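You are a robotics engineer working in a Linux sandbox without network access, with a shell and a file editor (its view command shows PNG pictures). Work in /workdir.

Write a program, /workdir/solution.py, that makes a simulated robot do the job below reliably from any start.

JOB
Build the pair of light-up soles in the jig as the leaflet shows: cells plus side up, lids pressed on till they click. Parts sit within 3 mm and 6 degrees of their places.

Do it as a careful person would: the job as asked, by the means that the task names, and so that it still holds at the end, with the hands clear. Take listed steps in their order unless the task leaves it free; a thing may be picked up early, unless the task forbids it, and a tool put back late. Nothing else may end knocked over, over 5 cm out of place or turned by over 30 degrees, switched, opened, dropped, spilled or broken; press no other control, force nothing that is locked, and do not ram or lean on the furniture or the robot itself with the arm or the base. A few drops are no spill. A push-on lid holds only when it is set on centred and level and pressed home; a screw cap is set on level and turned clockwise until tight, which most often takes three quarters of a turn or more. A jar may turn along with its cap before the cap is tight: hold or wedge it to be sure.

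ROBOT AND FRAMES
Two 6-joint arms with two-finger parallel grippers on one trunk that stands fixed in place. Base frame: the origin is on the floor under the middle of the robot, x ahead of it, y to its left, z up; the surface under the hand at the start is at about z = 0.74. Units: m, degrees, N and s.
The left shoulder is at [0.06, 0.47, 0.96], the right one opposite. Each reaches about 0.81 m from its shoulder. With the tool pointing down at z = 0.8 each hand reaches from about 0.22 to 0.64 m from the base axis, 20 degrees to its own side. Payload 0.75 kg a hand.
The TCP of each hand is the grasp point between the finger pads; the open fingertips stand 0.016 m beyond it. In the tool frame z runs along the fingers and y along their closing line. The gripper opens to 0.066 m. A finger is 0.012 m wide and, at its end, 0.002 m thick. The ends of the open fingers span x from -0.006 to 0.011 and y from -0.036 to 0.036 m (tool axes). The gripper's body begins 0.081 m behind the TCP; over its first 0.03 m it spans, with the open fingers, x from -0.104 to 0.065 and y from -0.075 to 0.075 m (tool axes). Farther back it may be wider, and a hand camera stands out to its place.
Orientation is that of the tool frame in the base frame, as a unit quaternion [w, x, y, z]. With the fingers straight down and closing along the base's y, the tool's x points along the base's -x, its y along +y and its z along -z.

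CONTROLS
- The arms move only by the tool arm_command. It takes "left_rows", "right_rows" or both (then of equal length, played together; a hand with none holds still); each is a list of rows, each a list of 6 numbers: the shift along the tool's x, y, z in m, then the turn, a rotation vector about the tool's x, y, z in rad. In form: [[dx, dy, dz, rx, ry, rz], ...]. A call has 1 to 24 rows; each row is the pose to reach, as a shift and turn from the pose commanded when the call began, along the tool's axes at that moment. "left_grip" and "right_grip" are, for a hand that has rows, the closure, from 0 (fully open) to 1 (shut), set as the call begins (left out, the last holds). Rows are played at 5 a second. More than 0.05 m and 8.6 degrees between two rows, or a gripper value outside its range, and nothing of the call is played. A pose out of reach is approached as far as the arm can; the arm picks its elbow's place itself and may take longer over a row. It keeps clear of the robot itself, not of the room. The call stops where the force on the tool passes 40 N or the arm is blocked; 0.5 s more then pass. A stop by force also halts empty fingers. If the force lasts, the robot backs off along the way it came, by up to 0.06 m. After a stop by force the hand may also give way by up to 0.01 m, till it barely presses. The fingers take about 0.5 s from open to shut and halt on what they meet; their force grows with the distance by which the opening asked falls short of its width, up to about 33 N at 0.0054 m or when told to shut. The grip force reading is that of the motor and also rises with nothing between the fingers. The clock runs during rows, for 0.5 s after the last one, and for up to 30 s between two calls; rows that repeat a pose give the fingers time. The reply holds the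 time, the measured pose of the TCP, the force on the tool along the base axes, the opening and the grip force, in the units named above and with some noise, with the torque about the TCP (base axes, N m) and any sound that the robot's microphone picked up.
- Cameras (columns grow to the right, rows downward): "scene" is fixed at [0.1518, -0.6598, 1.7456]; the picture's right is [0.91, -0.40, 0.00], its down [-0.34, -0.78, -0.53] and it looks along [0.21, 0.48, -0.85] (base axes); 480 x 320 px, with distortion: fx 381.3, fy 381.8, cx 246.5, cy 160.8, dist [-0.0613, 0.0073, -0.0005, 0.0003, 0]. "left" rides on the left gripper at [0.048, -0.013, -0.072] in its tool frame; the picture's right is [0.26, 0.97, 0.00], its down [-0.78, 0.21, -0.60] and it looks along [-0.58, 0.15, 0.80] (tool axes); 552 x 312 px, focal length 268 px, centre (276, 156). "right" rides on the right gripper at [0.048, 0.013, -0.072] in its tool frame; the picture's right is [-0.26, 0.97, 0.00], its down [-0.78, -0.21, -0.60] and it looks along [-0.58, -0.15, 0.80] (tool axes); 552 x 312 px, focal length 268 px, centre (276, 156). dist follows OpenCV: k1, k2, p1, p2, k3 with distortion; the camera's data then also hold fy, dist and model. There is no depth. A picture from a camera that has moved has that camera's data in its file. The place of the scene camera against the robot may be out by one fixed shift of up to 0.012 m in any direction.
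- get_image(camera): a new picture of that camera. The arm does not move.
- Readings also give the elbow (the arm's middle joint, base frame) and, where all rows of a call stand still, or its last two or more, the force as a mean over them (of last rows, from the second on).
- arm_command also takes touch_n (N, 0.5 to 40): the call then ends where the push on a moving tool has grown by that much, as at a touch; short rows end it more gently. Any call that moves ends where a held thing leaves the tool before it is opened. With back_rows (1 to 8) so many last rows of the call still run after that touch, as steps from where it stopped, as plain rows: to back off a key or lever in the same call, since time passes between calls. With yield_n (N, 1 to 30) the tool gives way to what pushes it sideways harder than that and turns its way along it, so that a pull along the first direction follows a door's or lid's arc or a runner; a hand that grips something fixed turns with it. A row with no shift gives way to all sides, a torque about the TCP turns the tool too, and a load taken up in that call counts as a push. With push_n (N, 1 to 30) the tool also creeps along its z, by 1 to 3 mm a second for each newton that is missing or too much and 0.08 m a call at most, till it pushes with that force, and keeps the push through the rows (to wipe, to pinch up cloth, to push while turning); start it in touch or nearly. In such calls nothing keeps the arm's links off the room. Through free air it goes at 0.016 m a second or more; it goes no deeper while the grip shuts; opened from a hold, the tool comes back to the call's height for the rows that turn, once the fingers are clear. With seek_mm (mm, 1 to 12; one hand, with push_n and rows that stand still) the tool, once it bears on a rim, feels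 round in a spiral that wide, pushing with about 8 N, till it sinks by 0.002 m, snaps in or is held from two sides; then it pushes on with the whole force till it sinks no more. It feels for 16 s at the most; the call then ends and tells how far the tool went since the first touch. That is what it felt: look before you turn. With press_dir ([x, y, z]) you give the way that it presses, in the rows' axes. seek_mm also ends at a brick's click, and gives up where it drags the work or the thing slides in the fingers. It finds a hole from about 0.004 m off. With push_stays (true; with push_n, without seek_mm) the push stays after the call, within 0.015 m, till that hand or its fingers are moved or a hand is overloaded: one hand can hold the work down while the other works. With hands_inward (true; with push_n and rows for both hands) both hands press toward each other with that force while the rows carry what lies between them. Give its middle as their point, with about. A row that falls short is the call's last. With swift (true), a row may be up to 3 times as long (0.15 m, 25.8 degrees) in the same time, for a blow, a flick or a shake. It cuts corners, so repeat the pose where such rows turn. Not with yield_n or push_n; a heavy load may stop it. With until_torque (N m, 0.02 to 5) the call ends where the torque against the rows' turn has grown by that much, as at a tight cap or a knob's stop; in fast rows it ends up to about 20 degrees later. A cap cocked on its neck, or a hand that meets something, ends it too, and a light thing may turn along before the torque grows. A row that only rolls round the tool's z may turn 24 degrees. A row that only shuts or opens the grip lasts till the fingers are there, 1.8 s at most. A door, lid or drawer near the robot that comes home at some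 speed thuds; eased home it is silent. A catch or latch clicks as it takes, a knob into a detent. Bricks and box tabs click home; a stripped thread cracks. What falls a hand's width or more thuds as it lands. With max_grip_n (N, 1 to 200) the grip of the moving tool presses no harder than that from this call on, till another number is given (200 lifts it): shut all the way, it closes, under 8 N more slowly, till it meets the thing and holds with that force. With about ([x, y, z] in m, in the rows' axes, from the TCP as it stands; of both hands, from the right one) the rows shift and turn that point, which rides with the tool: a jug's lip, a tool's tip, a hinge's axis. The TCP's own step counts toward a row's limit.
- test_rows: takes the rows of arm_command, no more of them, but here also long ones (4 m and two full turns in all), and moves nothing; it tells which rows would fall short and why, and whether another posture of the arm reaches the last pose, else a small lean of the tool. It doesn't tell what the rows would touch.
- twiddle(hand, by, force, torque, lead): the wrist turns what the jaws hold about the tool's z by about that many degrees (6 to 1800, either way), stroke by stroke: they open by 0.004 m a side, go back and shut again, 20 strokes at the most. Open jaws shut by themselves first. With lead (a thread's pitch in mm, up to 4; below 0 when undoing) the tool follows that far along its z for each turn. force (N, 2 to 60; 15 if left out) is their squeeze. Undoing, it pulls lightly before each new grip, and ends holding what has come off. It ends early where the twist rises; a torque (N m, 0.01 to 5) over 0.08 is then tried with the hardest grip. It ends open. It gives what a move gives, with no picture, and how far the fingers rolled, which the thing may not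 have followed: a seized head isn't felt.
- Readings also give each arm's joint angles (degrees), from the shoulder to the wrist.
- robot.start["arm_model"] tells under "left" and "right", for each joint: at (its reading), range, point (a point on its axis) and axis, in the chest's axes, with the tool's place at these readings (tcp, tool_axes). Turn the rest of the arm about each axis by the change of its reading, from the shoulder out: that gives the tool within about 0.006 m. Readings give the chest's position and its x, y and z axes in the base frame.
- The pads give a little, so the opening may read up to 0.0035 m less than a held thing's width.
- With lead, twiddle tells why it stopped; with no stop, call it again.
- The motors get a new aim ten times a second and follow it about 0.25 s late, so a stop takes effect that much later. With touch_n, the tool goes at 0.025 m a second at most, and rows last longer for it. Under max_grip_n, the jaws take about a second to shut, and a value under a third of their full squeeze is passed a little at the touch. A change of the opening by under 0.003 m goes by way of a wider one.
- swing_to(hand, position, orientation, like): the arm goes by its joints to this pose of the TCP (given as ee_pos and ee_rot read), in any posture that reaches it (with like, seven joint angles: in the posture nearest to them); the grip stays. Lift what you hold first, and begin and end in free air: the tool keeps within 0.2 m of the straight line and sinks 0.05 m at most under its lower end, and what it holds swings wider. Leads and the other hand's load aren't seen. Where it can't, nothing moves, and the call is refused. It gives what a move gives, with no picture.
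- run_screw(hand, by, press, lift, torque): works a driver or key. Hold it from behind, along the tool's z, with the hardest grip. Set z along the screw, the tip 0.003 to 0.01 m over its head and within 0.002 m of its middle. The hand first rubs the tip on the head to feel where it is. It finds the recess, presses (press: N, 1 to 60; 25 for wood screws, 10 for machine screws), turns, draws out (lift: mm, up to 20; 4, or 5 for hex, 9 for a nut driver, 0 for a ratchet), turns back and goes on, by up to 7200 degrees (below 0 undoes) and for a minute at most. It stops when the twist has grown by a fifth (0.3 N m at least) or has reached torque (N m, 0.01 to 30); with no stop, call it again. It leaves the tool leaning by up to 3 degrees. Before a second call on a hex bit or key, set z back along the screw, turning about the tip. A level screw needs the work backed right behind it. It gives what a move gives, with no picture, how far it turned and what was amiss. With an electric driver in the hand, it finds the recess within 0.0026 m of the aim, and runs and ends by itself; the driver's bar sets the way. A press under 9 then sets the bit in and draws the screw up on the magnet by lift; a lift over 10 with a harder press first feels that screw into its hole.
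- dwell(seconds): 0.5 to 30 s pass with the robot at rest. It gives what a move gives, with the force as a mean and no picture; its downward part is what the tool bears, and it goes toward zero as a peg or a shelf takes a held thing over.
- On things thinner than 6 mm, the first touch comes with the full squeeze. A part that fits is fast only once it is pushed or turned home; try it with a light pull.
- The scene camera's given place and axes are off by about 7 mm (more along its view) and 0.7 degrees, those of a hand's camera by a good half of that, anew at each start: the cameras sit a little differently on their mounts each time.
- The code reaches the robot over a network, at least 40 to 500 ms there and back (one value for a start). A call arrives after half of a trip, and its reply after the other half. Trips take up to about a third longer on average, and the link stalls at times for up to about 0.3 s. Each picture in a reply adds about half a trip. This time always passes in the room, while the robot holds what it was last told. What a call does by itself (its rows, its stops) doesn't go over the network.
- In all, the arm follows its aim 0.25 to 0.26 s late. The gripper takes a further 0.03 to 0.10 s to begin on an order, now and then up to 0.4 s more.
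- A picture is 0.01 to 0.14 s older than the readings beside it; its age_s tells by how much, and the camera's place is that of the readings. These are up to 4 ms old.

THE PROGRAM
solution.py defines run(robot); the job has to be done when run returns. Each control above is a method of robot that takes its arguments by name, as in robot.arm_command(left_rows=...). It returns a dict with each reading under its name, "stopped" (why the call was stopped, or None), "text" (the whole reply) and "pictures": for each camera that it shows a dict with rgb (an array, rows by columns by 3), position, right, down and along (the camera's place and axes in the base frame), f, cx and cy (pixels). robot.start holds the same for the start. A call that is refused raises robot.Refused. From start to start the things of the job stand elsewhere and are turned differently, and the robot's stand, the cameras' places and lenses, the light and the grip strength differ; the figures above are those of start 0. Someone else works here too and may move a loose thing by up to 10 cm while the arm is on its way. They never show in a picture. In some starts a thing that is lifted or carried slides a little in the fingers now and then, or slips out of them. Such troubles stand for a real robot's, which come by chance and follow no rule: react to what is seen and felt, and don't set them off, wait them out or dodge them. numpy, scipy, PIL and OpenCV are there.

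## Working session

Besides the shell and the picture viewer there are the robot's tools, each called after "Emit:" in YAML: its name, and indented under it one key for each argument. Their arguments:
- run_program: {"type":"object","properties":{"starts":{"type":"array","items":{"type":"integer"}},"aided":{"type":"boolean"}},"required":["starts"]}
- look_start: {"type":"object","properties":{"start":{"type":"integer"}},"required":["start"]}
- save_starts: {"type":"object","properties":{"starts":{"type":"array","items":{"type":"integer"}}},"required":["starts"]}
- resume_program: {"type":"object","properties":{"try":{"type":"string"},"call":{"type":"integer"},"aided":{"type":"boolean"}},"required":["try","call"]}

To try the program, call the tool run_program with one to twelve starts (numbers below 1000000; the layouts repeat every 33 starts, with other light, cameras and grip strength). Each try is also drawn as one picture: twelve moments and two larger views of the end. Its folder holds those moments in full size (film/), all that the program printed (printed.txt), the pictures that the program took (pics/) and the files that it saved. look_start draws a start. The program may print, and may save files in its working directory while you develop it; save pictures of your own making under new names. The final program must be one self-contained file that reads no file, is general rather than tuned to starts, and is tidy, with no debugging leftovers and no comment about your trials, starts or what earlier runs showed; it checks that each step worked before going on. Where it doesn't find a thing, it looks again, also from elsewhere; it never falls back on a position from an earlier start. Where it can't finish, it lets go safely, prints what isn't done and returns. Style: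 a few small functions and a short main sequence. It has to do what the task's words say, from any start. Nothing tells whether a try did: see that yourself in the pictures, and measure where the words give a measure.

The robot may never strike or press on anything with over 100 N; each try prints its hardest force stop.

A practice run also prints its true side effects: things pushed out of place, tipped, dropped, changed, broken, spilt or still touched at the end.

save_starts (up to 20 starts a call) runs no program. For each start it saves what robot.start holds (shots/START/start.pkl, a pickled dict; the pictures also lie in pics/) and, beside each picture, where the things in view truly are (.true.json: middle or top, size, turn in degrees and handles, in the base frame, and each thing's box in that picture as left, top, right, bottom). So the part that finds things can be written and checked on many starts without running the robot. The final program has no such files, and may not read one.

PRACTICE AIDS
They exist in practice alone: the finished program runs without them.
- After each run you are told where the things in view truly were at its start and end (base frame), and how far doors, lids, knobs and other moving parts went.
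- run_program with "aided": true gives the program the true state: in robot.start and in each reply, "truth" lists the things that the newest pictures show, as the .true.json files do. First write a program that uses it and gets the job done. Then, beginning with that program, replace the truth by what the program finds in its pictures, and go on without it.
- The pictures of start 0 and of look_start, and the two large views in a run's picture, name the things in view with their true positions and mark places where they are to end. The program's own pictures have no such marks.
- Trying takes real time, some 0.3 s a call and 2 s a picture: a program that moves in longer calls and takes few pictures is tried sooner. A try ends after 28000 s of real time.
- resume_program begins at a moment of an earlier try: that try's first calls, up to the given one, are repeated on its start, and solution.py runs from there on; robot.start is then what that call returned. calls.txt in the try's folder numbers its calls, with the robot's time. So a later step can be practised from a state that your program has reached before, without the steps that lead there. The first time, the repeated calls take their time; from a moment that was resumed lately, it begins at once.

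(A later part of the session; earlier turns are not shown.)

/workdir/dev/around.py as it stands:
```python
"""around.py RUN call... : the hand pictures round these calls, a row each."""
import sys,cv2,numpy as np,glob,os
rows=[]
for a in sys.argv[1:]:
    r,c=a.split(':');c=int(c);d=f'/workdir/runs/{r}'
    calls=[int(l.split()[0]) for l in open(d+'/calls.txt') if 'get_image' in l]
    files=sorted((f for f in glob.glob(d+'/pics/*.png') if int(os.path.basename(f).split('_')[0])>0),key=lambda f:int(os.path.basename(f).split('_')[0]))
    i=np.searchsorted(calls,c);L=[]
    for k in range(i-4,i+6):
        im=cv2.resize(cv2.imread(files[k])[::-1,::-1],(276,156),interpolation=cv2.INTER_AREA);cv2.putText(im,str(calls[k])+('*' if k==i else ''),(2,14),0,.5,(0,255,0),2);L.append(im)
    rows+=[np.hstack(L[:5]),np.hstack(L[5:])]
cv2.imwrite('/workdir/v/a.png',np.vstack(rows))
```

View /workdir/v/a.png

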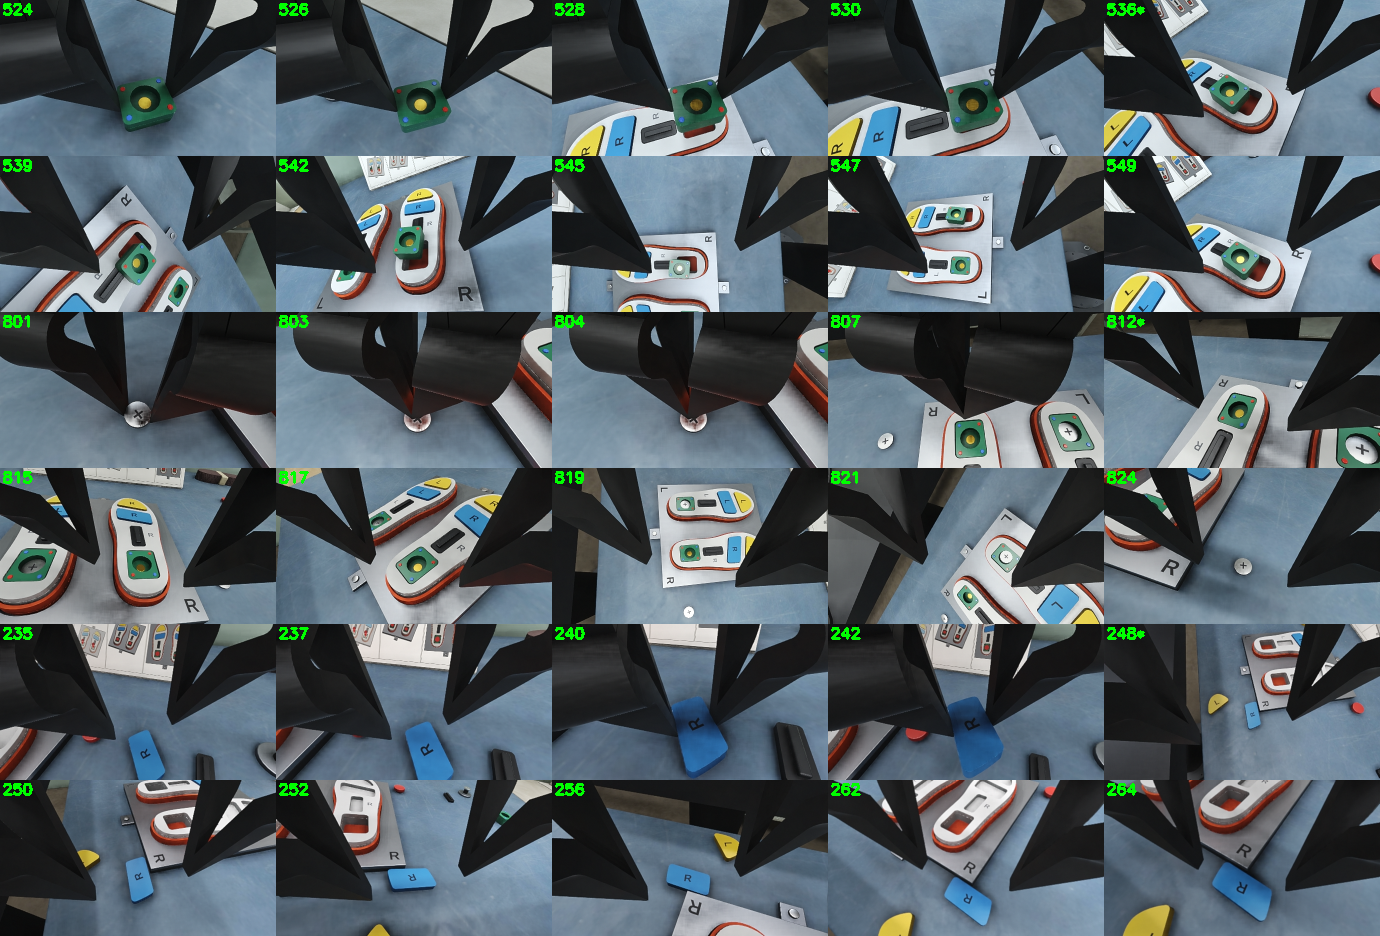

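View /workdir/v/b.png

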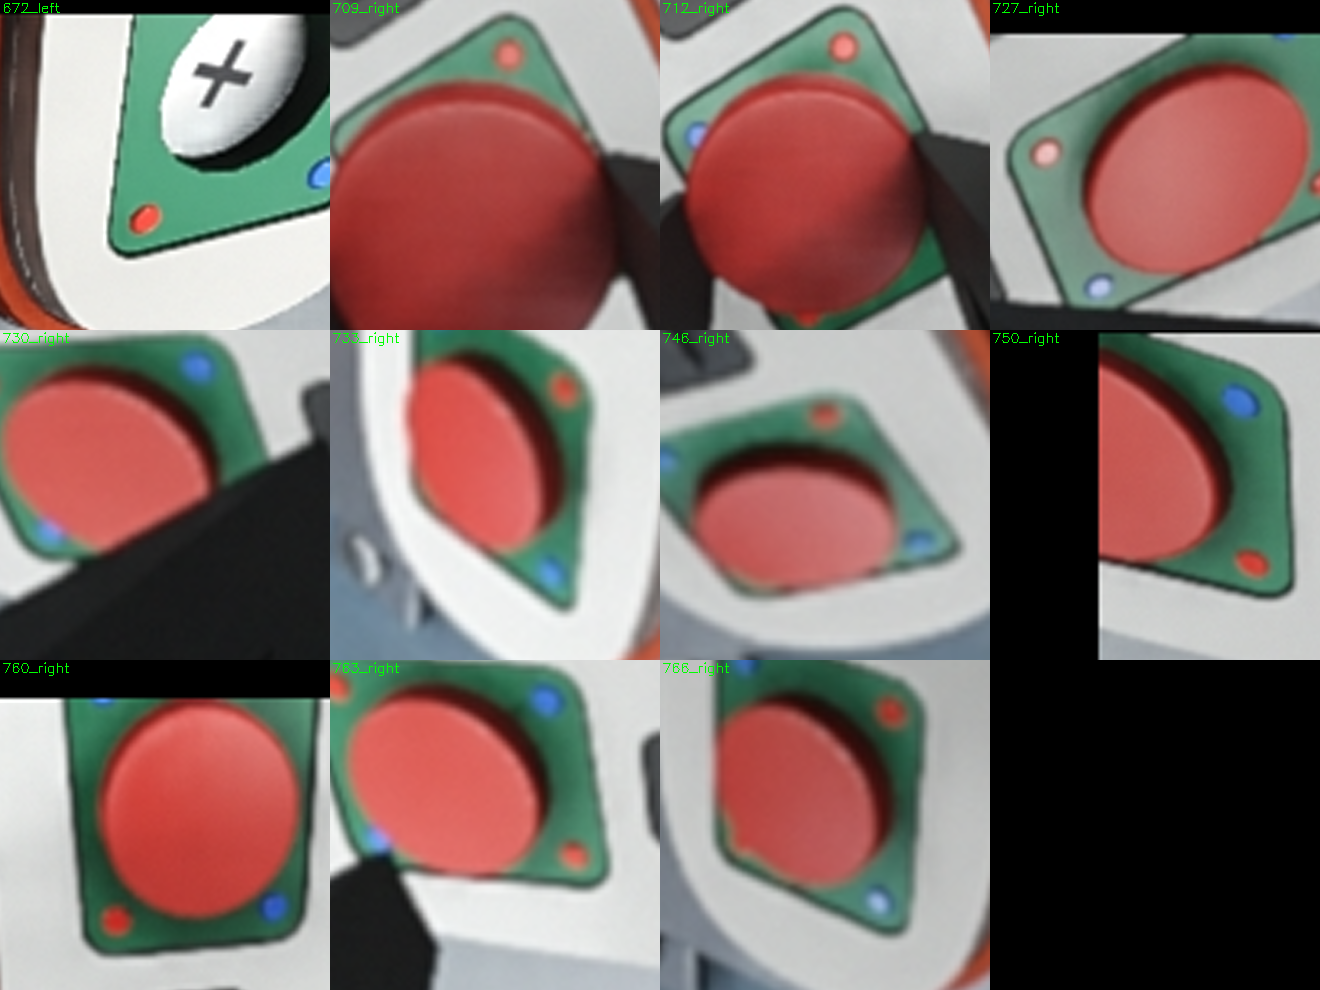

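Emit:
run_program:
  starts: [174,175,176,177,178,179,180,181,182,183]

```text
start 174: the program ran to its end; ended at 1302 s after 695 calls; force stops 0; side effects: none; picture: runs/038_start174/film.png
truly, at the start (base frame, m): left outsole middle [0.349, 0.237, 0.747], turned -70.0 degrees; left midsole middle [0.508, -0.3, 0.749], turned -79.0 degrees; left ball cushion middle [0.319, -0.165, 0.744], turned -24.0 degrees; left toe cushion middle [0.263, -0.074, 0.744], turned 44.0 degrees; shank middle [0.5, 0.349, 0.744], turned 141.0 degrees; heel light middle [0.359, 0.496, 0.748], turned -155.0 degrees; coin cell middle [0.511, 0.436, 0.758], turned -97.0 degrees; right outsole middle [0.529, -0.152, 0.747], turned -100.0 degrees; right midsole middle [0.708, 0.301, 0.749], turned 93.0 degrees; right ball cushion middle [0.266, 0.02, 0.744], turned 2.0 degrees; right toe cushion middle [0.543, 0.277, 0.744], turned 166.0 degrees; shank middle [0.596, -0.395, 0.744], turned -163.0 degrees; heel light middle [0.361, -0.275, 0.748], turned -108.0 degrees; coin cell middle [0.652, -0.326, 0.758], turned -81.0 degrees; cell lid middle [0.427, 0.522, 0.745], turned -13.0 degrees; cell rest middle [0.511, 0.436, 0.748], turned -97.0 degrees
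truly, at the end (base frame, m): left outsole middle [0.436, 0.077, 0.755], turned -90.0 degrees; left midsole middle [0.436, 0.077, 0.761], turned -90.0 degrees; left ball cushion middle [0.467, 0.078, 0.768], turned -90.0 degrees; left toe cushion middle [0.505, 0.077, 0.768], turned -90.0 degrees; shank middle [0.423, 0.077, 0.769], turned -90.0 degrees; heel light middle [0.377, 0.077, 0.76], turned -89.0 degrees; right outsole middle [0.435, -0.028, 0.755], turned -90.0 degrees; right midsole middle [0.435, -0.028, 0.761], turned -89.0 degrees; right ball cushion middle [0.466, -0.028, 0.768], turned -88.0 degrees; right toe cushion middle [0.504, -0.027, 0.768], turned -90.0 degrees; shank middle [0.422, -0.028, 0.769], turned 91.0 degrees; heel light middle [0.376, -0.028, 0.76], turned 91.0 degrees; coin cell middle [0.376, -0.029, 0.763], turned -56.0 degrees; cell lid middle [0.377, 0.077, 0.77], turned 155.0 degrees; cell lid middle [0.376, -0.028, 0.77], turned -32.0 degrees; cell rest middle [0.511, 0.436, 0.748], turned -97.0 degrees

start 175: the program ran to its end; ended at 1354 s after 739 calls; force stops 0; side effects: none; picture: runs/038_start175/film.png
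truly, at the start (base frame, m): left outsole middle [0.632, 0.2, 0.747], turned -103.0 degrees; left midsole middle [0.6, -0.275, 0.749], turned -88.0 degrees; left ball cushion middle [0.427, 0.209, 0.744], turned 178.0 degrees; left toe cushion middle [0.4, -0.431, 0.744], turned -89.0 degrees; shank middle [0.375, 0.32, 0.744], turned 37.0 degrees; heel light middle [0.524, 0.402, 0.748], turned 155.0 degrees; coin cell middle [0.749, 0.304, 0.758], turned -90.0 degrees; right outsole middle [0.682, -0.107, 0.747], turned -18.0 degrees; right midsole middle [0.574, 0.319, 0.749], turned -85.0 degrees; right ball cushion middle [0.33, -0.39, 0.744], turned 80.0 degrees; right toe cushion middle [0.363, 0.024, 0.744], turned 86.0 degrees; shank middle [0.422, -0.313, 0.744], turned 89.0 degrees; heel light middle [0.385, -0.265, 0.748], turned 175.0 degrees; coin cell middle [0.58, -0.36, 0.758], turned -106.0 degrees; cell lid middle [0.617, 0.447, 0.745], turned 166.0 degrees; cell lid middle [0.357, -0.152, 0.745], turned 113.0 degrees
truly, at the end (base frame, m): left outsole middle [0.535, 0.078, 0.755], turned -90.0 degrees; left midsole middle [0.535, 0.078, 0.761], turned -90.0 degrees; left ball cushion middle [0.566, 0.078, 0.768], turned -89.0 degrees; left toe cushion middle [0.603, 0.078, 0.768], turned -91.0 degrees; shank middle [0.522, 0.078, 0.769], turned 90.0 degrees; heel light middle [0.476, 0.078, 0.76], turned -90.0 degrees; right outsole middle [0.534, -0.028, 0.755], turned -90.0 degrees; right midsole middle [0.534, -0.028, 0.761], turned -90.0 degrees; right ball cushion middle [0.564, -0.029, 0.768], turned -91.0 degrees; right toe cushion middle [0.602, -0.029, 0.768], turned -89.0 degrees; shank middle [0.522, -0.028, 0.769], turned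 -90.0 degrees; heel light middle [0.475, -0.027, 0.76], turned 89.0 degrees; cell lid middle [0.476, 0.078, 0.77], turned 135.0 degrees; cell lid middle [0.475, -0.027, 0.77], turned -178.0 degrees; cell rest middle [0.58, -0.36, 0.748], turned -106.0 degrees

start 176: the program ran to its end; ended at 1550 s after 912 calls; force stops 0; side effects: none; picture: runs/038_start176/film.png
truly, at the start (base frame, m): left outsole middle [0.487, 0.209, 0.747], turned -93.0 degrees; left midsole middle [0.32, -0.313, 0.749], turned -83.0 degrees; left ball cushion middle [0.316, 0.257, 0.744], turned 51.0 degrees; left toe cushion middle [0.311, -0.141, 0.744], turned -130.0 degrees; shank middle [0.241, 0.078, 0.744], turned 121.0 degrees; heel light middle [0.251, 0.341, 0.748], turned -122.0 degrees; right outsole middle [0.462, -0.162, 0.747], turned -92.0 degrees; right midsole middle [0.47, 0.322, 0.749], turned -95.0 degrees; right ball cushion middle [0.247, -0.03, 0.744], turned -11.0 degrees; right toe cushion middle [0.4, 0.427, 0.744], turned 135.0 degrees; shank middle [0.465, -0.449, 0.744], turned 152.0 degrees; heel light middle [0.63, -0.391, 0.748], turned -10.0 degrees; coin cell middle [0.506, -0.331, 0.758], turned -63.0 degrees; cell lid middle [0.607, -0.145, 0.745], turned 93.0 degrees; cell rest middle [0.506, -0.331, 0.748], turned -63.0 degrees; sole leaflet middle [0.75, -0.037, 0.873], turned -92.0 degrees
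truly, at the end (base frame, m): left outsole middle [0.436, 0.077, 0.755], turned -90.0 degrees; left midsole middle [0.436, 0.077, 0.761], turned -89.0 degrees; left ball cushion middle [0.467, 0.078, 0.768], turned -89.0 degrees; left toe cushion middle [0.504, 0.078, 0.768], turned -89.0 degrees; shank middle [0.423, 0.076, 0.769], turned 91.0 degrees; heel light middle [0.377, 0.076, 0.76], turned -90.0 degrees; right outsole middle [0.435, -0.027, 0.755], turned -90.0 degrees; right midsole middle [0.436, -0.027, 0.761], turned -90.0 degrees; right ball cushion middle [0.466, -0.027, 0.768], turned -89.0 degrees; right toe cushion middle [0.504, -0.027, 0.768], turned -91.0 degrees; shank middle [0.423, -0.027, 0.769], turned 90.0 degrees; heel light middle [0.376, -0.027, 0.76], turned -90.0 degrees; coin cell middle [0.377, -0.027, 0.763], turned 86.0 degrees; cell lid middle [0.377, 0.076, 0.77], turned -98.0 degrees; cell lid middle [0.376, -0.025, 0.774], turned 120.0 degrees; cell rest middle [0.506, -0.331, 0.748], turned -63.0 degrees

start 177: the program ran to its end; ended at 1219 s after 703 calls; force stops 0; side effects: none; picture: runs/038_start177/film.png
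truly, at the start (base frame, m): left outsole middle [0.532, 0.261, 0.747], turned 92.0 degrees; left midsole middle [0.459, -0.201, 0.749], turned -92.0 degrees; left ball cushion middle [0.676, 0.271, 0.744], turned -127.0 degrees; left toe cushion middle [0.291, -0.278, 0.744], turned 59.0 degrees; shank middle [0.289, 0.178, 0.744], turned -10.0 degrees; coin cell middle [0.712, 0.398, 0.758], turned -110.0 degrees; right outsole middle [0.506, -0.098, 0.747], turned -91.0 degrees; right midsole middle [0.577, 0.408, 0.749], turned -91.0 degrees; right ball cushion middle [0.293, -0.127, 0.744], turned -129.0 degrees; right toe cushion middle [0.433, 0.414, 0.744], turned 31.0 degrees; shank middle [0.3, -0.022, 0.744], turned -79.0 degrees; heel light middle [0.494, -0.378, 0.748], turned -141.0 degrees; coin cell middle [0.575, -0.306, 0.758], turned -118.0 degrees; cell lid middle [0.399, 0.338, 0.745], turned 153.0 degrees; cell lid middle [0.671, -0.212, 0.745], turned -32.0 degrees; cell rest middle [0.575, -0.306, 0.748], turned -118.0 degrees
truly, at the end (base frame, m): left outsole middle [0.485, 0.127, 0.755], turned -90.0 degrees; left midsole middle [0.485, 0.127, 0.761], turned -90.0 degrees; left ball cushion middle [0.516, 0.127, 0.768], turned -90.0 degrees; left toe cushion middle [0.553, 0.127, 0.768], turned -90.0 degrees; shank middle [0.472, 0.126, 0.769], turned -90.0 degrees; heel light middle [0.427, 0.126, 0.76], turned 89.0 degrees; coin cell middle [0.427, 0.127, 0.763], turned -82.0 degrees; right outsole middle [0.485, 0.023, 0.755], turned -90.0 degrees; right midsole middle [0.485, 0.023, 0.761], turned -90.0 degrees; right ball cushion middle [0.515, 0.023, 0.768], turned -90.0 degrees; right toe cushion middle [0.552, 0.023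, 0.768], turned -90.0 degrees; shank middle [0.471, 0.023, 0.769], turned -90.0 degrees; heel light middle [0.425, 0.023, 0.76], turned 90.0 degrees; cell lid middle [0.427, 0.126, 0.77], turned -66.0 degrees; cell lid middle [0.425, 0.023, 0.77], turned -41.0 degrees; cell rest middle [0.575, -0.306, 0.748], turned -118.0 degrees

start 178: the program ran to its end; ended at 1965 s after 1084 calls; force stops 0; side effects: none; picture: runs/038_start178/film.png
truly, at the start (base frame, m): left outsole middle [0.565, 0.143, 0.747], turned 107.0 degrees; left midsole middle [0.477, -0.366, 0.749], turned -72.0 degrees; left ball cushion middle [0.397, 0.44, 0.744], turned 81.0 degrees; left toe cushion middle [0.306, -0.461, 0.744], turned 162.0 degrees; shank middle [0.562, 0.401, 0.744], turned -9.0 degrees; heel light middle [0.335, 0.183, 0.748], turned -3.0 degrees; coin cell middle [0.658, 0.343, 0.758], turned -82.0 degrees; right outsole middle [0.491, -0.219, 0.747], turned -94.0 degrees; right midsole middle [0.482, 0.281, 0.749], turned -97.0 degrees; right ball cushion middle [0.297, -0.01, 0.744], turned -40.0 degrees; right toe cushion middle [0.311, 0.327, 0.744], turned 154.0 degrees; shank middle [0.281, -0.21, 0.744], turned 44.0 degrees; heel light middle [0.55, -0.488, 0.748], turned 43.0 degrees; coin cell middle [0.625, -0.449, 0.758], turned -100.0 degrees; cell lid middle [0.683, 0.235, 0.745], turned 169.0 degrees; cell lid middle [0.629, -0.181, 0.745], turned 88.0 degrees
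truly, at the end (base frame, m): left outsole middle [0.485, 0.027, 0.755], turned -89.0 degrees; left midsole middle [0.486, 0.027, 0.761], turned -89.0 degrees; shank middle [0.473, 0.026, 0.769], turned -89.0 degrees; heel light middle [0.427, 0.025, 0.76], turned 91.0 degrees; right outsole middle [0.485, -0.078, 0.755], turned -90.0 degrees; right midsole middle [0.485, -0.077, 0.761], turned -91.0 degrees; right ball cushion middle [0.515, -0.078, 0.768], turned -90.0 degrees; right toe cushion middle [0.552, -0.078, 0.768], turned -90.0 degrees; shank middle [0.471, -0.077, 0.769], turned -91.0 degrees; heel light middle [0.426, -0.076, 0.76], turned -90.0 degrees; coin cell middle [0.427, -0.076, 0.763], turned 5.0 degrees; cell lid middle [0.427, 0.025, 0.77], turned 90.0 degrees; cell rest middle [0.625, -0.448, 0.748], turned -100.0 degrees

start 179: the program ran to its end; ended at 1159 s after 695 calls; force stops 0; side effects: none; picture: runs/038_start179/film.png
truly, at the start (base frame, m): left outsole middle [0.47, 0.185, 0.747], turned 89.0 degrees; left midsole middle [0.502, -0.274, 0.749], turned -88.0 degrees; left ball cushion middle [0.252, 0.1, 0.744], turned 58.0 degrees; shank middle [0.247, 0.307, 0.744], turned 36.0 degrees; heel light middle [0.303, 0.483, 0.748], turned -49.0 degrees; right outsole middle [0.434, -0.161, 0.747], turned -89.0 degrees; right midsole middle [0.685, 0.4, 0.749], turned 176.0 degrees; right toe cushion middle [0.318, 0.257, 0.744], turned -33.0 degrees; shank middle [0.309, -0.479, 0.744], turned 157.0 degrees; heel light middle [0.384, -0.386, 0.748], turned 101.0 degrees; cell lid middle [0.555, 0.302, 0.745], turned 82.0 degrees; cell lid middle [0.585, -0.021, 0.745], turned -154.0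 degrees; cell rest middle [0.472, 0.298, 0.748], turned -70.0 degrees; sole leaflet middle [0.755, 0.016, 0.873], turned -91.0 degrees
truly, at the end (base frame, m): left outsole middle [0.436, 0.077, 0.755], turned -90.0 degrees; left midsole middle [0.437, 0.077, 0.761], turned -89.0 degrees; left ball cushion middle [0.467, 0.077, 0.768], turned -90.0 degrees; left toe cushion middle [0.505, 0.077, 0.768], turned -90.0 degrees; shank middle [0.424, 0.076, 0.769], turned 90.0 degrees; heel light middle [0.378, 0.075, 0.76], turned 91.0 degrees; coin cell middle [0.378, 0.076, 0.763], turned 39.0 degrees; right outsole middle [0.435, -0.028, 0.755], turned -90.0 degrees; right midsole middle [0.436, -0.027, 0.761], turned -90.0 degrees; right ball cushion middle [0.467, -0.028, 0.768], turned -90.0 degrees; right toe cushion middle [0.505, -0.028, 0.768], turned -92.0 degrees; shank middle [0.423, -0.027, 0.769], turned 90.0 degrees; heel light middle [0.377, -0.027, 0.76], turned -90.0 degrees; cell lid middle [0.378, 0.075, 0.77], turned -25.0 degrees; cell rest middle [0.472, 0.298, 0.748], turned -70.0 degrees; sole leaflet middle [0.755, 0.016, 0.873], turned -91.0 degrees

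start 180: the program ran to its end; ended at 1129 s after 756 calls; force stops 0; side effects: none; picture: runs/038_start180/film.png
truly, at the start (base frame, m): left outsole middle [0.491, 0.109, 0.747], turned -88.0 degrees; left midsole middle [0.596, -0.444, 0.749], turned -152.0 degrees; left ball cushion middle [0.287, 0.075, 0.744], turned 41.0 degrees; left toe cushion middle [0.602, -0.117, 0.744], turned 90.0 degrees; shank middle [0.271, -0.174, 0.744], turned 66.0 degrees; heel light middle [0.681, 0.257, 0.748], turned 48.0 degrees; coin cell middle [0.441, 0.357, 0.758], turned -81.0 degrees; right outsole middle [0.46, -0.264, 0.747], turned -86.0 degrees; right midsole middle [0.461, 0.219, 0.749], turned -98.0 degrees; right ball cushion middle [0.27, -0.23, 0.744], turned 17.0 degrees; right toe cushion middle [0.261, 0.169, 0.744], turned 134.0 degrees; shank middle [0.346, -0.53, 0.744], turned -164.0 degrees; heel light middle [0.245, -0.308, 0.748], turned -1.0 degrees; coin cell middle [0.4, -0.395, 0.758], turned -82.0 degrees; cell lid middle [0.268, 0.26, 0.745], turned -54.0 degrees; cell lid middle [0.424, -0.509, 0.745], turned 115.0 degrees
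truly, at the end (base frame, m): left outsole middle [0.435, -0.022, 0.755], turned -90.0 degrees; left midsole middle [0.435, -0.022, 0.761], turned -90.0 degrees; left ball cushion middle [0.466, -0.022, 0.768], turned -90.0 degrees; left toe cushion middle [0.504, -0.021, 0.768], turned -90.0 degrees; shank middle [0.422, -0.022, 0.769], turned -89.0 degrees; heel light middle [0.377, -0.023, 0.76], turned 91.0 degrees; right outsole middle [0.436, -0.127, 0.755], turned -90.0 degrees; right midsole middle [0.437, -0.127, 0.761], turned -91.0 degrees; right ball cushion middle [0.467, -0.127, 0.768], turned -91.0 degrees; right toe cushion middle [0.505, -0.127, 0.768], turned -90.0 degrees; shank middle [0.424, -0.126, 0.769], turned 88.0 degrees; heel light middle [0.377, -0.125, 0.76], turned -90.0 degrees; coin cell middle [0.377, -0.125, 0.763], turned -164.0 degrees; cell lid middle [0.377, -0.023, 0.77], turned 138.0 degrees; cell lid middle [0.377, -0.125, 0.77], turned 30.0 degrees; cell rest middle [0.4, -0.395, 0.748], turned -82.0 degrees

start 181: the program ran to its end; ended at 1348 s after 796 calls; force stops 0; side effects: none; picture: runs/038_start181/film.png
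truly, at the start (base frame, m): left outsole middle [0.502, 0.213, 0.747], turned -96.0 degrees; left midsole middle [0.536, -0.361, 0.749], turned -93.0 degrees; left ball cushion middle [0.338, 0.46, 0.744], turned 129.0 degrees; left toe cushion middle [0.301, -0.314, 0.744], turned 98.0 degrees; shank middle [0.38, 0.375, 0.744], turned -12.0 degrees; heel light middle [0.662, 0.12, 0.748], turned 37.0 degrees; coin cell middle [0.526, 0.381, 0.758], turned -101.0 degrees; right outsole middle [0.507, -0.22, 0.747], turned -93.0 degrees; right midsole middle [0.32, 0.215, 0.749], turned -19.0 degrees; right ball cushion middle [0.371, -0.399, 0.744], turned -6.0 degrees; right toe cushion middle [0.295, 0.007, 0.744], turned 2.0 degrees; shank middle [0.554, -0.525, 0.744], turned 42.0 degrees; heel light middle [0.698, -0.298, 0.748], turned -92.0 degrees; coin cell middle [0.466, -0.472, 0.758], turned -55.0 degrees; cell lid middle [0.43, 0.421, 0.745], turned 165.0 degrees; cell lid middle [0.406, -0.325, 0.745], turned 124.0 degrees
truly, at the end (base frame, m): left outsole middle [0.485, 0.027, 0.755], turned -89.0 degrees; left midsole middle [0.485, 0.027, 0.761], turned -89.0 degrees; left ball cushion middle [0.516, 0.028, 0.768], turned -90.0 degrees; left toe cushion middle [0.553, 0.028, 0.768], turned -89.0 degrees; shank middle [0.472, 0.026, 0.769], turned 91.0 degrees; heel light middle [0.426, 0.026, 0.76], turned -90.0 degrees; right outsole middle [0.484, -0.077, 0.755], turned -90.0 degrees; right midsole middle [0.484, -0.077, 0.761], turned -89.0 degrees; right ball cushion middle [0.514, -0.077, 0.768], turned -90.0 degrees; right toe cushion middle [0.552, -0.076, 0.768], turned -90.0 degrees; shank middle [0.472, -0.077, 0.769], turned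 91.0 degrees; cell lid middle [0.426, 0.026, 0.77], turned -48.0 degrees; cell rest middle [0.466, -0.472, 0.748], turned -55.0 degrees

start 182: the program ran to its end; ended at 1162 s after 753 calls; force stops 0; side effects: none; picture: runs/038_start182/film.png
truly, at the start (base frame, m): left outsole middle [0.458, 0.218, 0.747], turned -90.0 degrees; left midsole middle [0.676, -0.222, 0.749], turned 92.0 degrees; left ball cushion middle [0.261, 0.183, 0.744], turned 82.0 degrees; left toe cushion middle [0.439, -0.293, 0.744], turned 100.0 degrees; shank middle [0.536, 0.488, 0.744], turned 109.0 degrees; heel light middle [0.335, 0.429, 0.748], turned 3.0 degrees; coin cell middle [0.434, 0.47, 0.758], turned -53.0 degrees; right outsole middle [0.43, -0.157, 0.747], turned -98.0 degrees; right midsole middle [0.429, 0.327, 0.749], turned -97.0 degrees; right ball cushion middle [0.246, -0.275, 0.744], turned 161.0 degrees; right toe cushion middle [0.257, 0.441, 0.744], turned -68.0 degrees; shank middle [0.243, 0.089, 0.744], turned -62.0 degrees; heel light middle [0.357, -0.473, 0.748], turned -9.0 degrees; coin cell middle [0.456, -0.379, 0.758], turned -57.0 degrees; cell lid middle [0.6, 0.481, 0.745], turned 114.0 degrees; cell lid middle [0.689, -0.397, 0.745], turned 35.0 degrees
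truly, at the end (base frame, m): left outsole middle [0.434, 0.078, 0.755], turned -90.0 degrees; left midsole middle [0.435, 0.077, 0.761], turned -89.0 degrees; left ball cushion middle [0.466, 0.078, 0.768], turned -89.0 degrees; left toe cushion middle [0.503, 0.078, 0.768], turned -89.0 degrees; shank middle [0.422, 0.077, 0.769], turned 89.0 degrees; heel light middle [0.376, 0.076, 0.76], turned -89.0 degrees; right outsole middle [0.435, -0.028, 0.755], turned -90.0 degrees; right midsole middle [0.435, -0.029, 0.761], turned -90.0 degrees; right ball cushion middle [0.465, -0.029, 0.768], turned -90.0 degrees; right toe cushion middle [0.503, -0.028, 0.768], turned -89.0 degrees; shank middle [0.422, -0.028, 0.769], turned -90.0 degrees; cell lid middle [0.376, 0.076, 0.77], turned 50.0 degrees; cell lid middle [0.376, -0.028, 0.77], turned 65.0 degrees; cell rest middle [0.456, -0.379, 0.748], turned -57.0 degrees

start 183: the program ran to its end; ended at 1244 s after 851 calls; force stops 0; side effects: none; picture: runs/038_start183/film.png
truly, at the start (base frame, m): left outsole middle [0.462, 0.205, 0.747], turned -94.0 degrees; left midsole middle [0.541, -0.28, 0.749], turned -84.0 degrees; left ball cushion middle [0.261, 0.261, 0.744], turned -31.0 degrees; left toe cushion middle [0.245, 0.03, 0.744], turned -26.0 degrees; shank middle [0.28, 0.109, 0.744], turned 19.0 degrees; heel light middle [0.529, 0.427, 0.748], turned 141.0 degrees; coin cell middle [0.618, 0.288, 0.758], turned -108.0 degrees; right outsole middle [0.465, -0.161, 0.747], turned -96.0 degrees; right midsole middle [0.451, 0.339, 0.749], turned -91.0 degrees; right ball cushion middle [0.615, -0.054, 0.744], turned -156.0 degrees; right toe cushion middle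 [0.305, 0.187, 0.744], turned -151.0 degrees; shank middle [0.283, -0.201, 0.744], turned 103.0 degrees; heel light middle [0.355, -0.284, 0.748], turned 168.0 degrees; coin cell middle [0.452, -0.392, 0.758], turned -122.0 degrees; cell lid middle [0.377, 0.454, 0.745], turned -76.0 degrees; cell lid middle [0.275, -0.313, 0.745], turned 96.0 degrees
truly, at the end (base frame, m): left outsole middle [0.436, 0.077, 0.755], turned -90.0 degrees; left midsole middle [0.436, 0.077, 0.761], turned -90.0 degrees; left ball cushion middle [0.467, 0.077, 0.768], turned -90.0 degrees; left toe cushion middle [0.504, 0.077, 0.768], turned -91.0 degrees; shank middle [0.424, 0.076, 0.769], turned 90.0 degrees; heel light middle [0.377, 0.076, 0.76], turned 91.0 degrees; right outsole middle [0.436, -0.027, 0.755], turned -90.0 degrees; right midsole middle [0.437, -0.027, 0.761], turned -91.0 degrees; right ball cushion middle [0.467, -0.028, 0.768], turned -90.0 degrees; right toe cushion middle [0.505, -0.028, 0.768], turned -91.0 degrees; shank middle [0.424, -0.027, 0.769], turned 90.0 degrees; heel light middle [0.378, -0.025, 0.76], turned -91.0 degrees; cell lid middle [0.377, 0.076, 0.77], turned 21.0 degrees; cell lid middle [0.378, -0.025, 0.77], turned -96.0 degrees; cell rest middle [0.617, 0.287, 0.748], turned -107.0 degrees; cell rest middle [0.452, -0.392, 0.748], turned -122.0 degrees
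```

```bash
cd /workdir; for s in $(seq 174 183); do echo "== $s: $(cat runs/038_start$s/printed.txt | tr '\n' '|' | cut -c1-300) dwell=$(grep dwell runs/038_start$s/calls.txt | cut -d' ' -f1 | tr '\n' ' ')"; done; python3 dev/heels.py 038 174:377,77,-28 175:476,78,-27 176:377,76,-27 177:426,126,23 178:427,25,-76 179:378,75,-27 180:377,-23,-125 181:426,26,-77 182:376,76,-28 183:377,76,-25; cp v/a.png v/b.png;  python3 dev/crop.py 038_start176 376 -27 770 760 2000 25 48
```

```text
== 174:  dwell=
== 175:  dwell=
== 176:  dwell=358 649 
== 177:  dwell=
== 178:  dwell=771 
== 179:  dwell=
== 180:  dwell=
== 181:  dwell=636 
== 182:  dwell=
== 183:  dwell=
48
```

View /workdir/v/a.png

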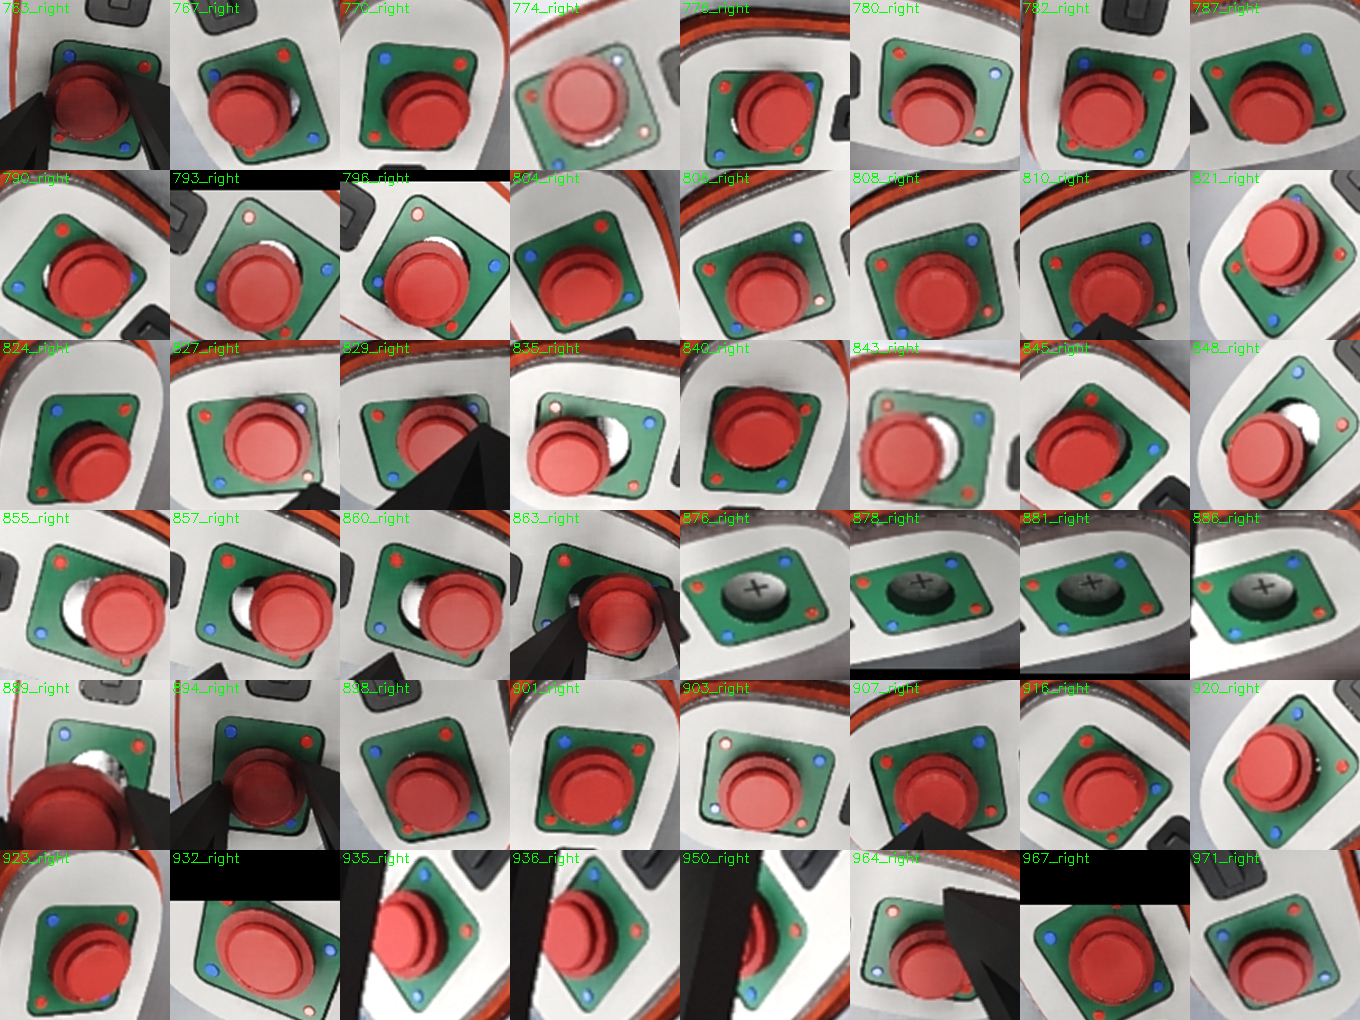

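View /workdir/v/b.png

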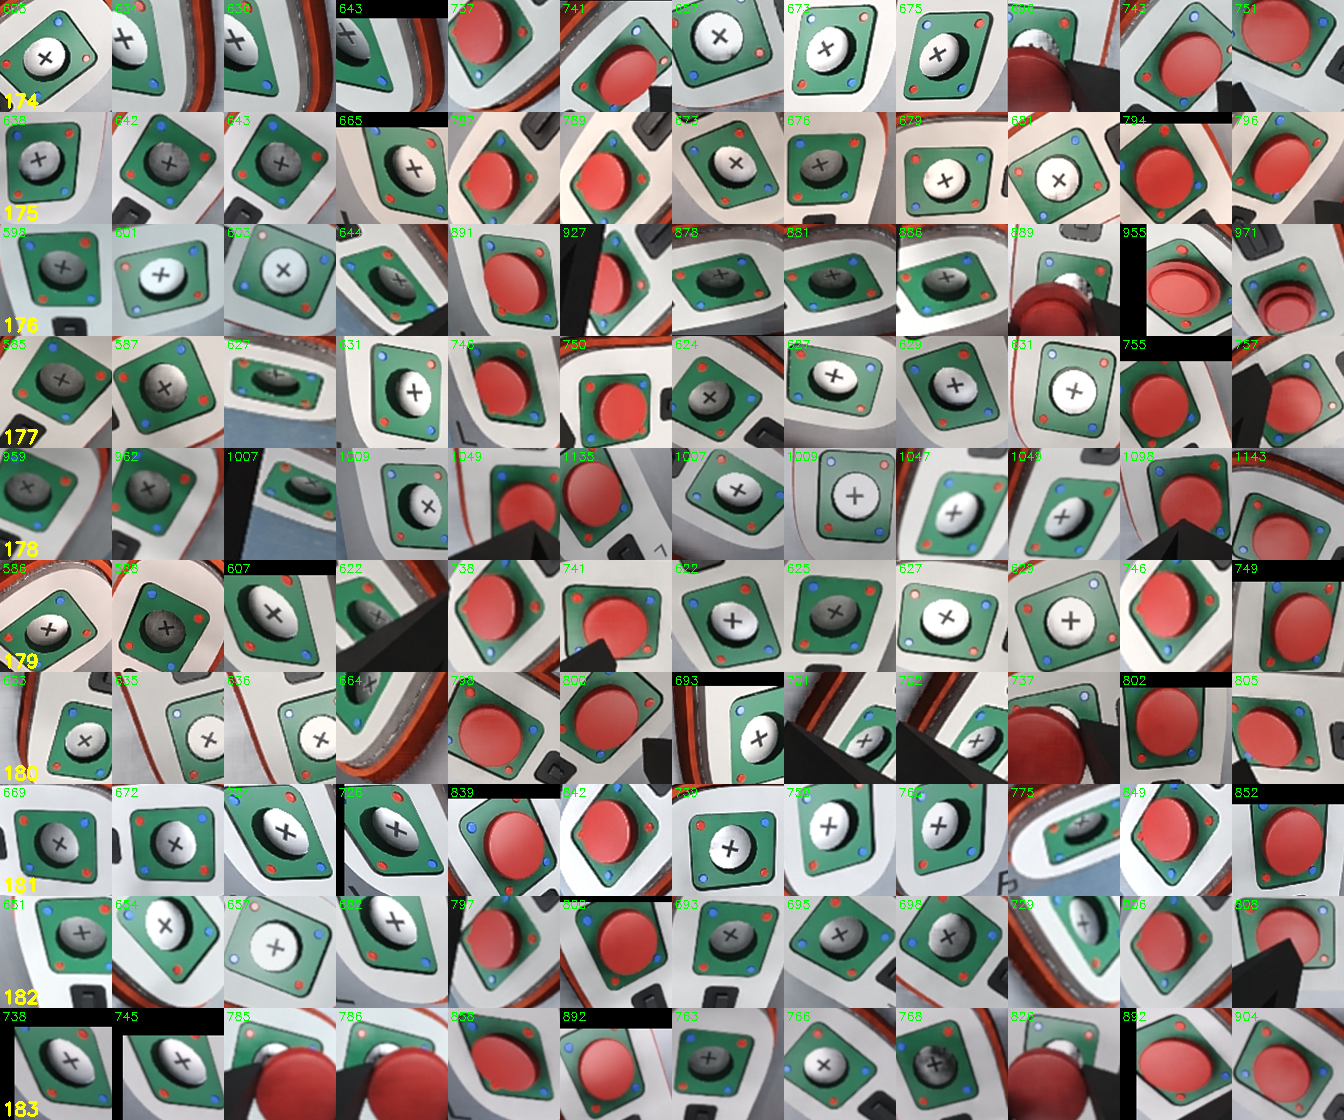

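```bash
cd /workdir; python3 dev/around.py 038_start176:649 038_start176:358 038_start178:771 038_start181:636; grep -h "FACE\|TURN\|DRAGGED\|FLIPPED\|FOUND\|TROUBLE\|CRASH" runs/033_start*/log.txt | grep -i -A3 "lid" | cut -c1-200 | head -70; cat dev/exp7.py; diff dev/src_033/d_plan.py dev/src_034flip/d_plan.py; diff dev/src_033/f_job.py dev/src_034flip/f_job.py
```

```text
[362 628] FACE lid 1 False [ 612.9 -212.1  739.9] 0.00 <615 -209 z0-9 yaw-169 tilt0>
[362 628] TURN lid -1 25.30 36.00 [ 440.  -365.   750.6] 2.14
[384 668] DRAGGED [ 4.7 12.9 -2.9 -0.6  0.5 -0.7] <449 -346 z-4-28 yaw141 tilt131>
[387 671] FLIPPED lid [ 444.5 -352.1] <452 -340 z0-10 yaw127 tilt180>
[389 674] FOUND lid [(1, np.float64(0.9878753300494426))] 1 <452 -340 z0-10 yaw127 tilt180>
[412 712] FACE lid 1 True [ 449.4 -342.2  735.3] 1.85 <452 -340 z0-10 yaw127 tilt180>
[412 712] TURN lid -1 25.29 36.00 [ 480.  -415.   750.7] 1.92
[429 742] DRAGGED [-0.3 10.5 -1.6 -0.9 -0.3 -1.1] <481 -394 z-6-29 yaw-130 tilt61>
[432 745] FLIPPED lid [ 478.  -401.3] <480 -383 z0-10 yaw-116 tilt0>
[434 749] FOUND lid [(1, np.float64(0.9204663124353497))] 1 <480 -383 z0-10 yaw-116 tilt0>
[453 782] FACE toe cushion 1 False [255.8 -82.  740.1] 0.00 <257 -81 z0-9 yaw-85 tilt0>
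[453 782] TURN toe cushion -1 49.00 36.00 [ 560.  -365.   755.2] 2.22
[470 812] DRAGGED [-15.3 -11.8  -6.1   0.5  -0.5   0.6] <544 -379 z-6-34 yaw-17 tilt140>
--
[185 306] FACE lid 1 False [ 635.4 -167.9  740. ] 0.00 <629 -181 z0-9 yaw88 tilt0>
[185 306] TURN lid -1 25.29 36.00 [ 340.  -265.   750.7] 2.44
[211 350] DRAGGED [15.2 -3.1 -5.4  0.2  0.9  1.5] <352 -278 z-2-23 yaw70 tilt145>
[214 354] FLIPPED lid [ 353.5 -268. ] <351 -278 z0-10 yaw68 tilt180>
[216 357] FOUND lid [(1, np.float64(0.9307922500743362))] 1 <351 -278 z0-10 yaw68 tilt180>
[237 391] FACE lid 1 True [ 358.7 -270.6  735.3] 0.32 <351 -278 z0-10 yaw68 tilt180>
[237 391] TURN lid -1 25.29 36.00 [ 300.  -140.   750.6] 1.93
[253 417] DRAGGED [  3.4 -11.2  -3.1   1.1   1.1   1.4] <300 -165 z-7-26 yaw-4 tilt47>
[256 420] FLIPPED lid [ 306.7 -152. ] <300 -171 z0-10 yaw-13 tilt0>
[259 425] FOUND lid [(1, np.float64(0.9463769379211808))] 1 <300 -171 z0-10 yaw-13 tilt0>
[277 454] FACE toe cushion 1 False [ 316.7 -454.8  740. ] 0.00 <306 -461 z0-9 yaw162 tilt0>
[277 454] TURN toe cushion -1 49.00 36.00 [ 360.  -290.   755.2] 2.07
[294 482] DRAGGED [-10.3  12.7  -6.    0.1   0.2  -0.8] <340 -277 z-8-35 yaw-142 tilt125>
--
[179 294] FACE lid 1 False [ 431.8 -501.8  740. ] 0.00 <423 -509 z0-9 yaw115 tilt0>
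[179 294] TURN lid -1 25.29 36.00 [260.  -90.  750.6] 2.01
[195 322] DRAGGED [  2.5 -13.4  -1.7   0.5  -0.    0.5] <264 -112 z-3-28 yaw-111 tilt125>
[198 325] FLIPPED lid [ 262.  -103.5] <263 -124 z0-10 yaw-120 tilt180>
[201 331] FOUND lid [(1, np.float64(0.9834485257671578))] 1 <263 -124 z0-10 yaw-120 tilt180>
[224 370] FACE lid 1 True [ 262.7 -120.   735.9] 0.54 <263 -124 z0-10 yaw-120 tilt180>
[224 370] TURN lid -1 25.29 36.00 [ 300.  -365.   750.7] 2.37
[242 404] DRAGGED [-2.5 13.4 -5.2 -0.7  0.2 -0.5] <292 -349 z-6-24 yaw147 tilt38>
[245 407] FLIPPED lid [ 298.  -351.3] <292 -345 z0-10 yaw141 tilt0>
[247 411] FOUND lid [(1, np.float64(0.9458734428208503))] 1 <292 -345 z0-10 yaw141 tilt0>
[269 448] FACE toe cushion 1 False [ 601.4 -105.7  740.1] 0.00 <602 -117 z0-9 yaw90 tilt0>
[269 448] TURN toe cushion -1 49.00 36.00 [ 660.  -315.   755.2] 2.67
[291 490] DRAGGED [-9.5  3.7  0.8 -0.6 -1.1 -0. ] <643 -321 z-10-43 yaw-125 tilt90>
--
[181 315] FACE lid 1 False [378.5 454.2 740. ] 0.00 <377 454 z0-9 yaw-76 tilt0>
[181 315] TURN lid 1 25.29 36.00 [640.  410.  750.6] 1.94
[202 349] DRAGGED [-5.4 -5.3  3.   0.5 -1.5  0.3] <629 399 z-4-29 yaw-54 tilt91>
[206 353] FLIPPED lid [628.9 401.9] <632 395 z-5-31 yaw-55 tilt90>
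[215 366] FOUND lid [] 1 <632 395 z-5-31 yaw-55 tilt90>
[229 389] FACE lid 1 False [628.9 401.9 740. ] 0.00 <632 395 z-5-31 yaw-55 tilt90>
[269 457] FACE toe cushion 1 False [272.  -30.9 740. ] nan <269 -31 z0-9 yaw-24 tilt0>
[269 457] TURN toe cushion -1 29.86 36.00 [ 540.  -440.   765.3] 2.08
[287 491] DRAGGED [-23.7 -19.6 -12.6   0.9  -0.8   1. ] <514 -461 z-1-40 yaw-115 tilt144>
from exp3 import *
def record(job,t):
    views=job.surround(t,t.T,np.r_[3,3,ON_REST[2:]])+list(job.glances([t.top],140))
    note('face',t.kind,t.side,t.T,[(v.n,v.camera,v.arm.mount,v.arm.width) for v in views],t.askew,truth_of(t));log('FACE',t.kind,t.side,t.askew,t.T[:3,3],np.degrees(np.arccos(t.T[2,2])),truth_of(t))
def flips(robot):
    job=Job(R(robot));job.survey();save(job,'survey');job.room.settle(job.jig)
    for kind in ('shank','lid','toe cushion','heel light','ball cushion'):
        try:
            t=job.world.all(kind)[START%2]
            for i in range(2):
                for _ in range(3):
                    if job.examine(t): break
                    known=set(job.world.all(kind));job.search(kind,t.side,t.T);t=(set(job.world.all(kind))-known).pop()
                record(job,t)
                try: job.turn_over(t)
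                except Lost: pass
                if job.busy.load: log('STILL HELD');job.unload(job.busy)
                job.busy.picture();log('FLIPPED',kind,t.T[:2,3],truth_of(t))
                job.world.things.remove(t);known=set(job.world.all(kind))
                for v in job.glances([t.top]*3,280):
                    new=[x for x in job.world.notice(v,kind) if x not in known]
                    if new: break
                log('FOUND',kind,[(x.side,x.score) for x in new],t.side,truth_of(t))
                if new: t=new[0]
                else: record(job,t);break
        except Exception: log('CRASH',traceback.format_exc()[-300:]);job.clear()
        finally: flush()
    job.clear()
236,241c236,242
< def somersault(room, cell):
<     """The leg that takes a cell with the hand leaning one way and stands it on edge with it leaning the other."""
<     heights, spots, found = room.heights(cell), room.free_spots(cell, 40), []
<     spots = spots[spots[:, 2, 3] < TABLE + 1][::5] @ spin(Z, yaw_of(cell.T))
<     for grasp in (Grasp(*fields) for fields in zip(*grasps("cell", 1)) if abs(fields[0][2, 0]) > 0.55):
<         upright = raised(spots @ spin(grasp.T[:3, 1], -rad(84) * np.sign(grasp.T[2, 0])), cell.shape.radius - 1.5)
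---
> def somersault(room, thing):
>     """The leg that takes a part with the hand leaning one way and stands it on edge with it leaning the other."""
>     heights, spots, found = room.heights(thing), room.free_spots(thing, 40), []
>     spots = spots[spots[:, 2, 3] < TABLE + 1][::5] @ spin(Z, yaw_of(thing.T))
>     for grasp in (Grasp(*fields) for fields in zip(*grasps(thing.kind, thing.side)) if abs(fields[0][2, 0]) > 0.55):
>         turn = spin(grasp.T[:3, 1], -rad(84) * np.sign(grasp.T[2, 0]))
>         upright = raised(spots @ turn, -carry(turn, thing.shape.hull)[:, 2].min() - 1.5)
243,244c244,245
<             cost = grasp.cost + doubts(cell, side, grasp.T)
<             cost += strain(room.world, side, heights, (cell.T @ grasp.T)[None], grasp.opening)[0]
---
>             cost = grasp.cost + doubts(thing, side, grasp.T)
>             cost += strain(room.world, side, heights, (thing.T @ grasp.T)[None], grasp.opening)[0]
248a250
>     somersault.cost = cost  #DEV
250c252
<         raise Trouble("the cell can't be turned plus side up")
---
>         raise Trouble(f"the {thing.kind} can't be turned face up")
251a254
> 
254c254
<     def pick(self, thing, leg):
---
>     def pick(self, thing, leg, gently=False):
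266c266
<         arm.grip(0, 15 if thing.kind == "cell" else 200)
---
>         arm.grip(0, 15 if gently or thing.kind == "cell" else 200)
323,325c323,325
<     def turn_over(self, cell):
<         """Stands a cell on its edge, drags it past upright and lets it fall on its other face."""
<         if cell.T[2, 3] < TABLE + 5 and self.put_on_rest(cell):
---
>     def turn_over(self, thing):
>         """Stands a part on its edge, drags it past upright and lets it fall on its other face."""
>         if thing.kind == "cell" and thing.T[2, 3] < TABLE + 5 and self.put_on_rest(thing):
327,329c327,329
<         leg = somersault(self.room, cell)
<         log('TURN', leg.side, np.degrees(np.arcsin(leg.grasp.T[2, 0])), leg.target[:3, 3])  #DEV
<         arm = self.pick(cell, leg)
---
>         leg = somersault(self.room, thing)
>         log('TURN', thing.kind, leg.side, leg.grasp.width, np.degrees(np.arcsin(leg.grasp.T[2, 0])), leg.target[:3, 3], somersault.cost)  #DEV
>         arm = self.pick(thing, leg, gently=True)
330a331
>         steps = max(10, leg.target[2, 3] - TABLE) * np.array([0.5, 1, 1.5])
334,335c335,337
<         arm.trace([pose(step * ahead - (1 + 0.4 * step) * Z) @ T for step in (5, 10, 15)], [4, 4, 4])
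<         self.let_go(arm, level(pose(13 * ahead) @ leg.target, TABLE), LYING)
---
>         arm.trace([pose(step * ahead - (1 + 0.4 * step) * Z) @ T for step in steps], [4, 4, 4])
>         arm.picture(); log('DRAGGED', werr(arm.T, T), truth_of(thing))  #DEV
>         self.let_go(arm, level(pose(1.3 * steps[1] * ahead) @ leg.target, TABLE), LYING)
```

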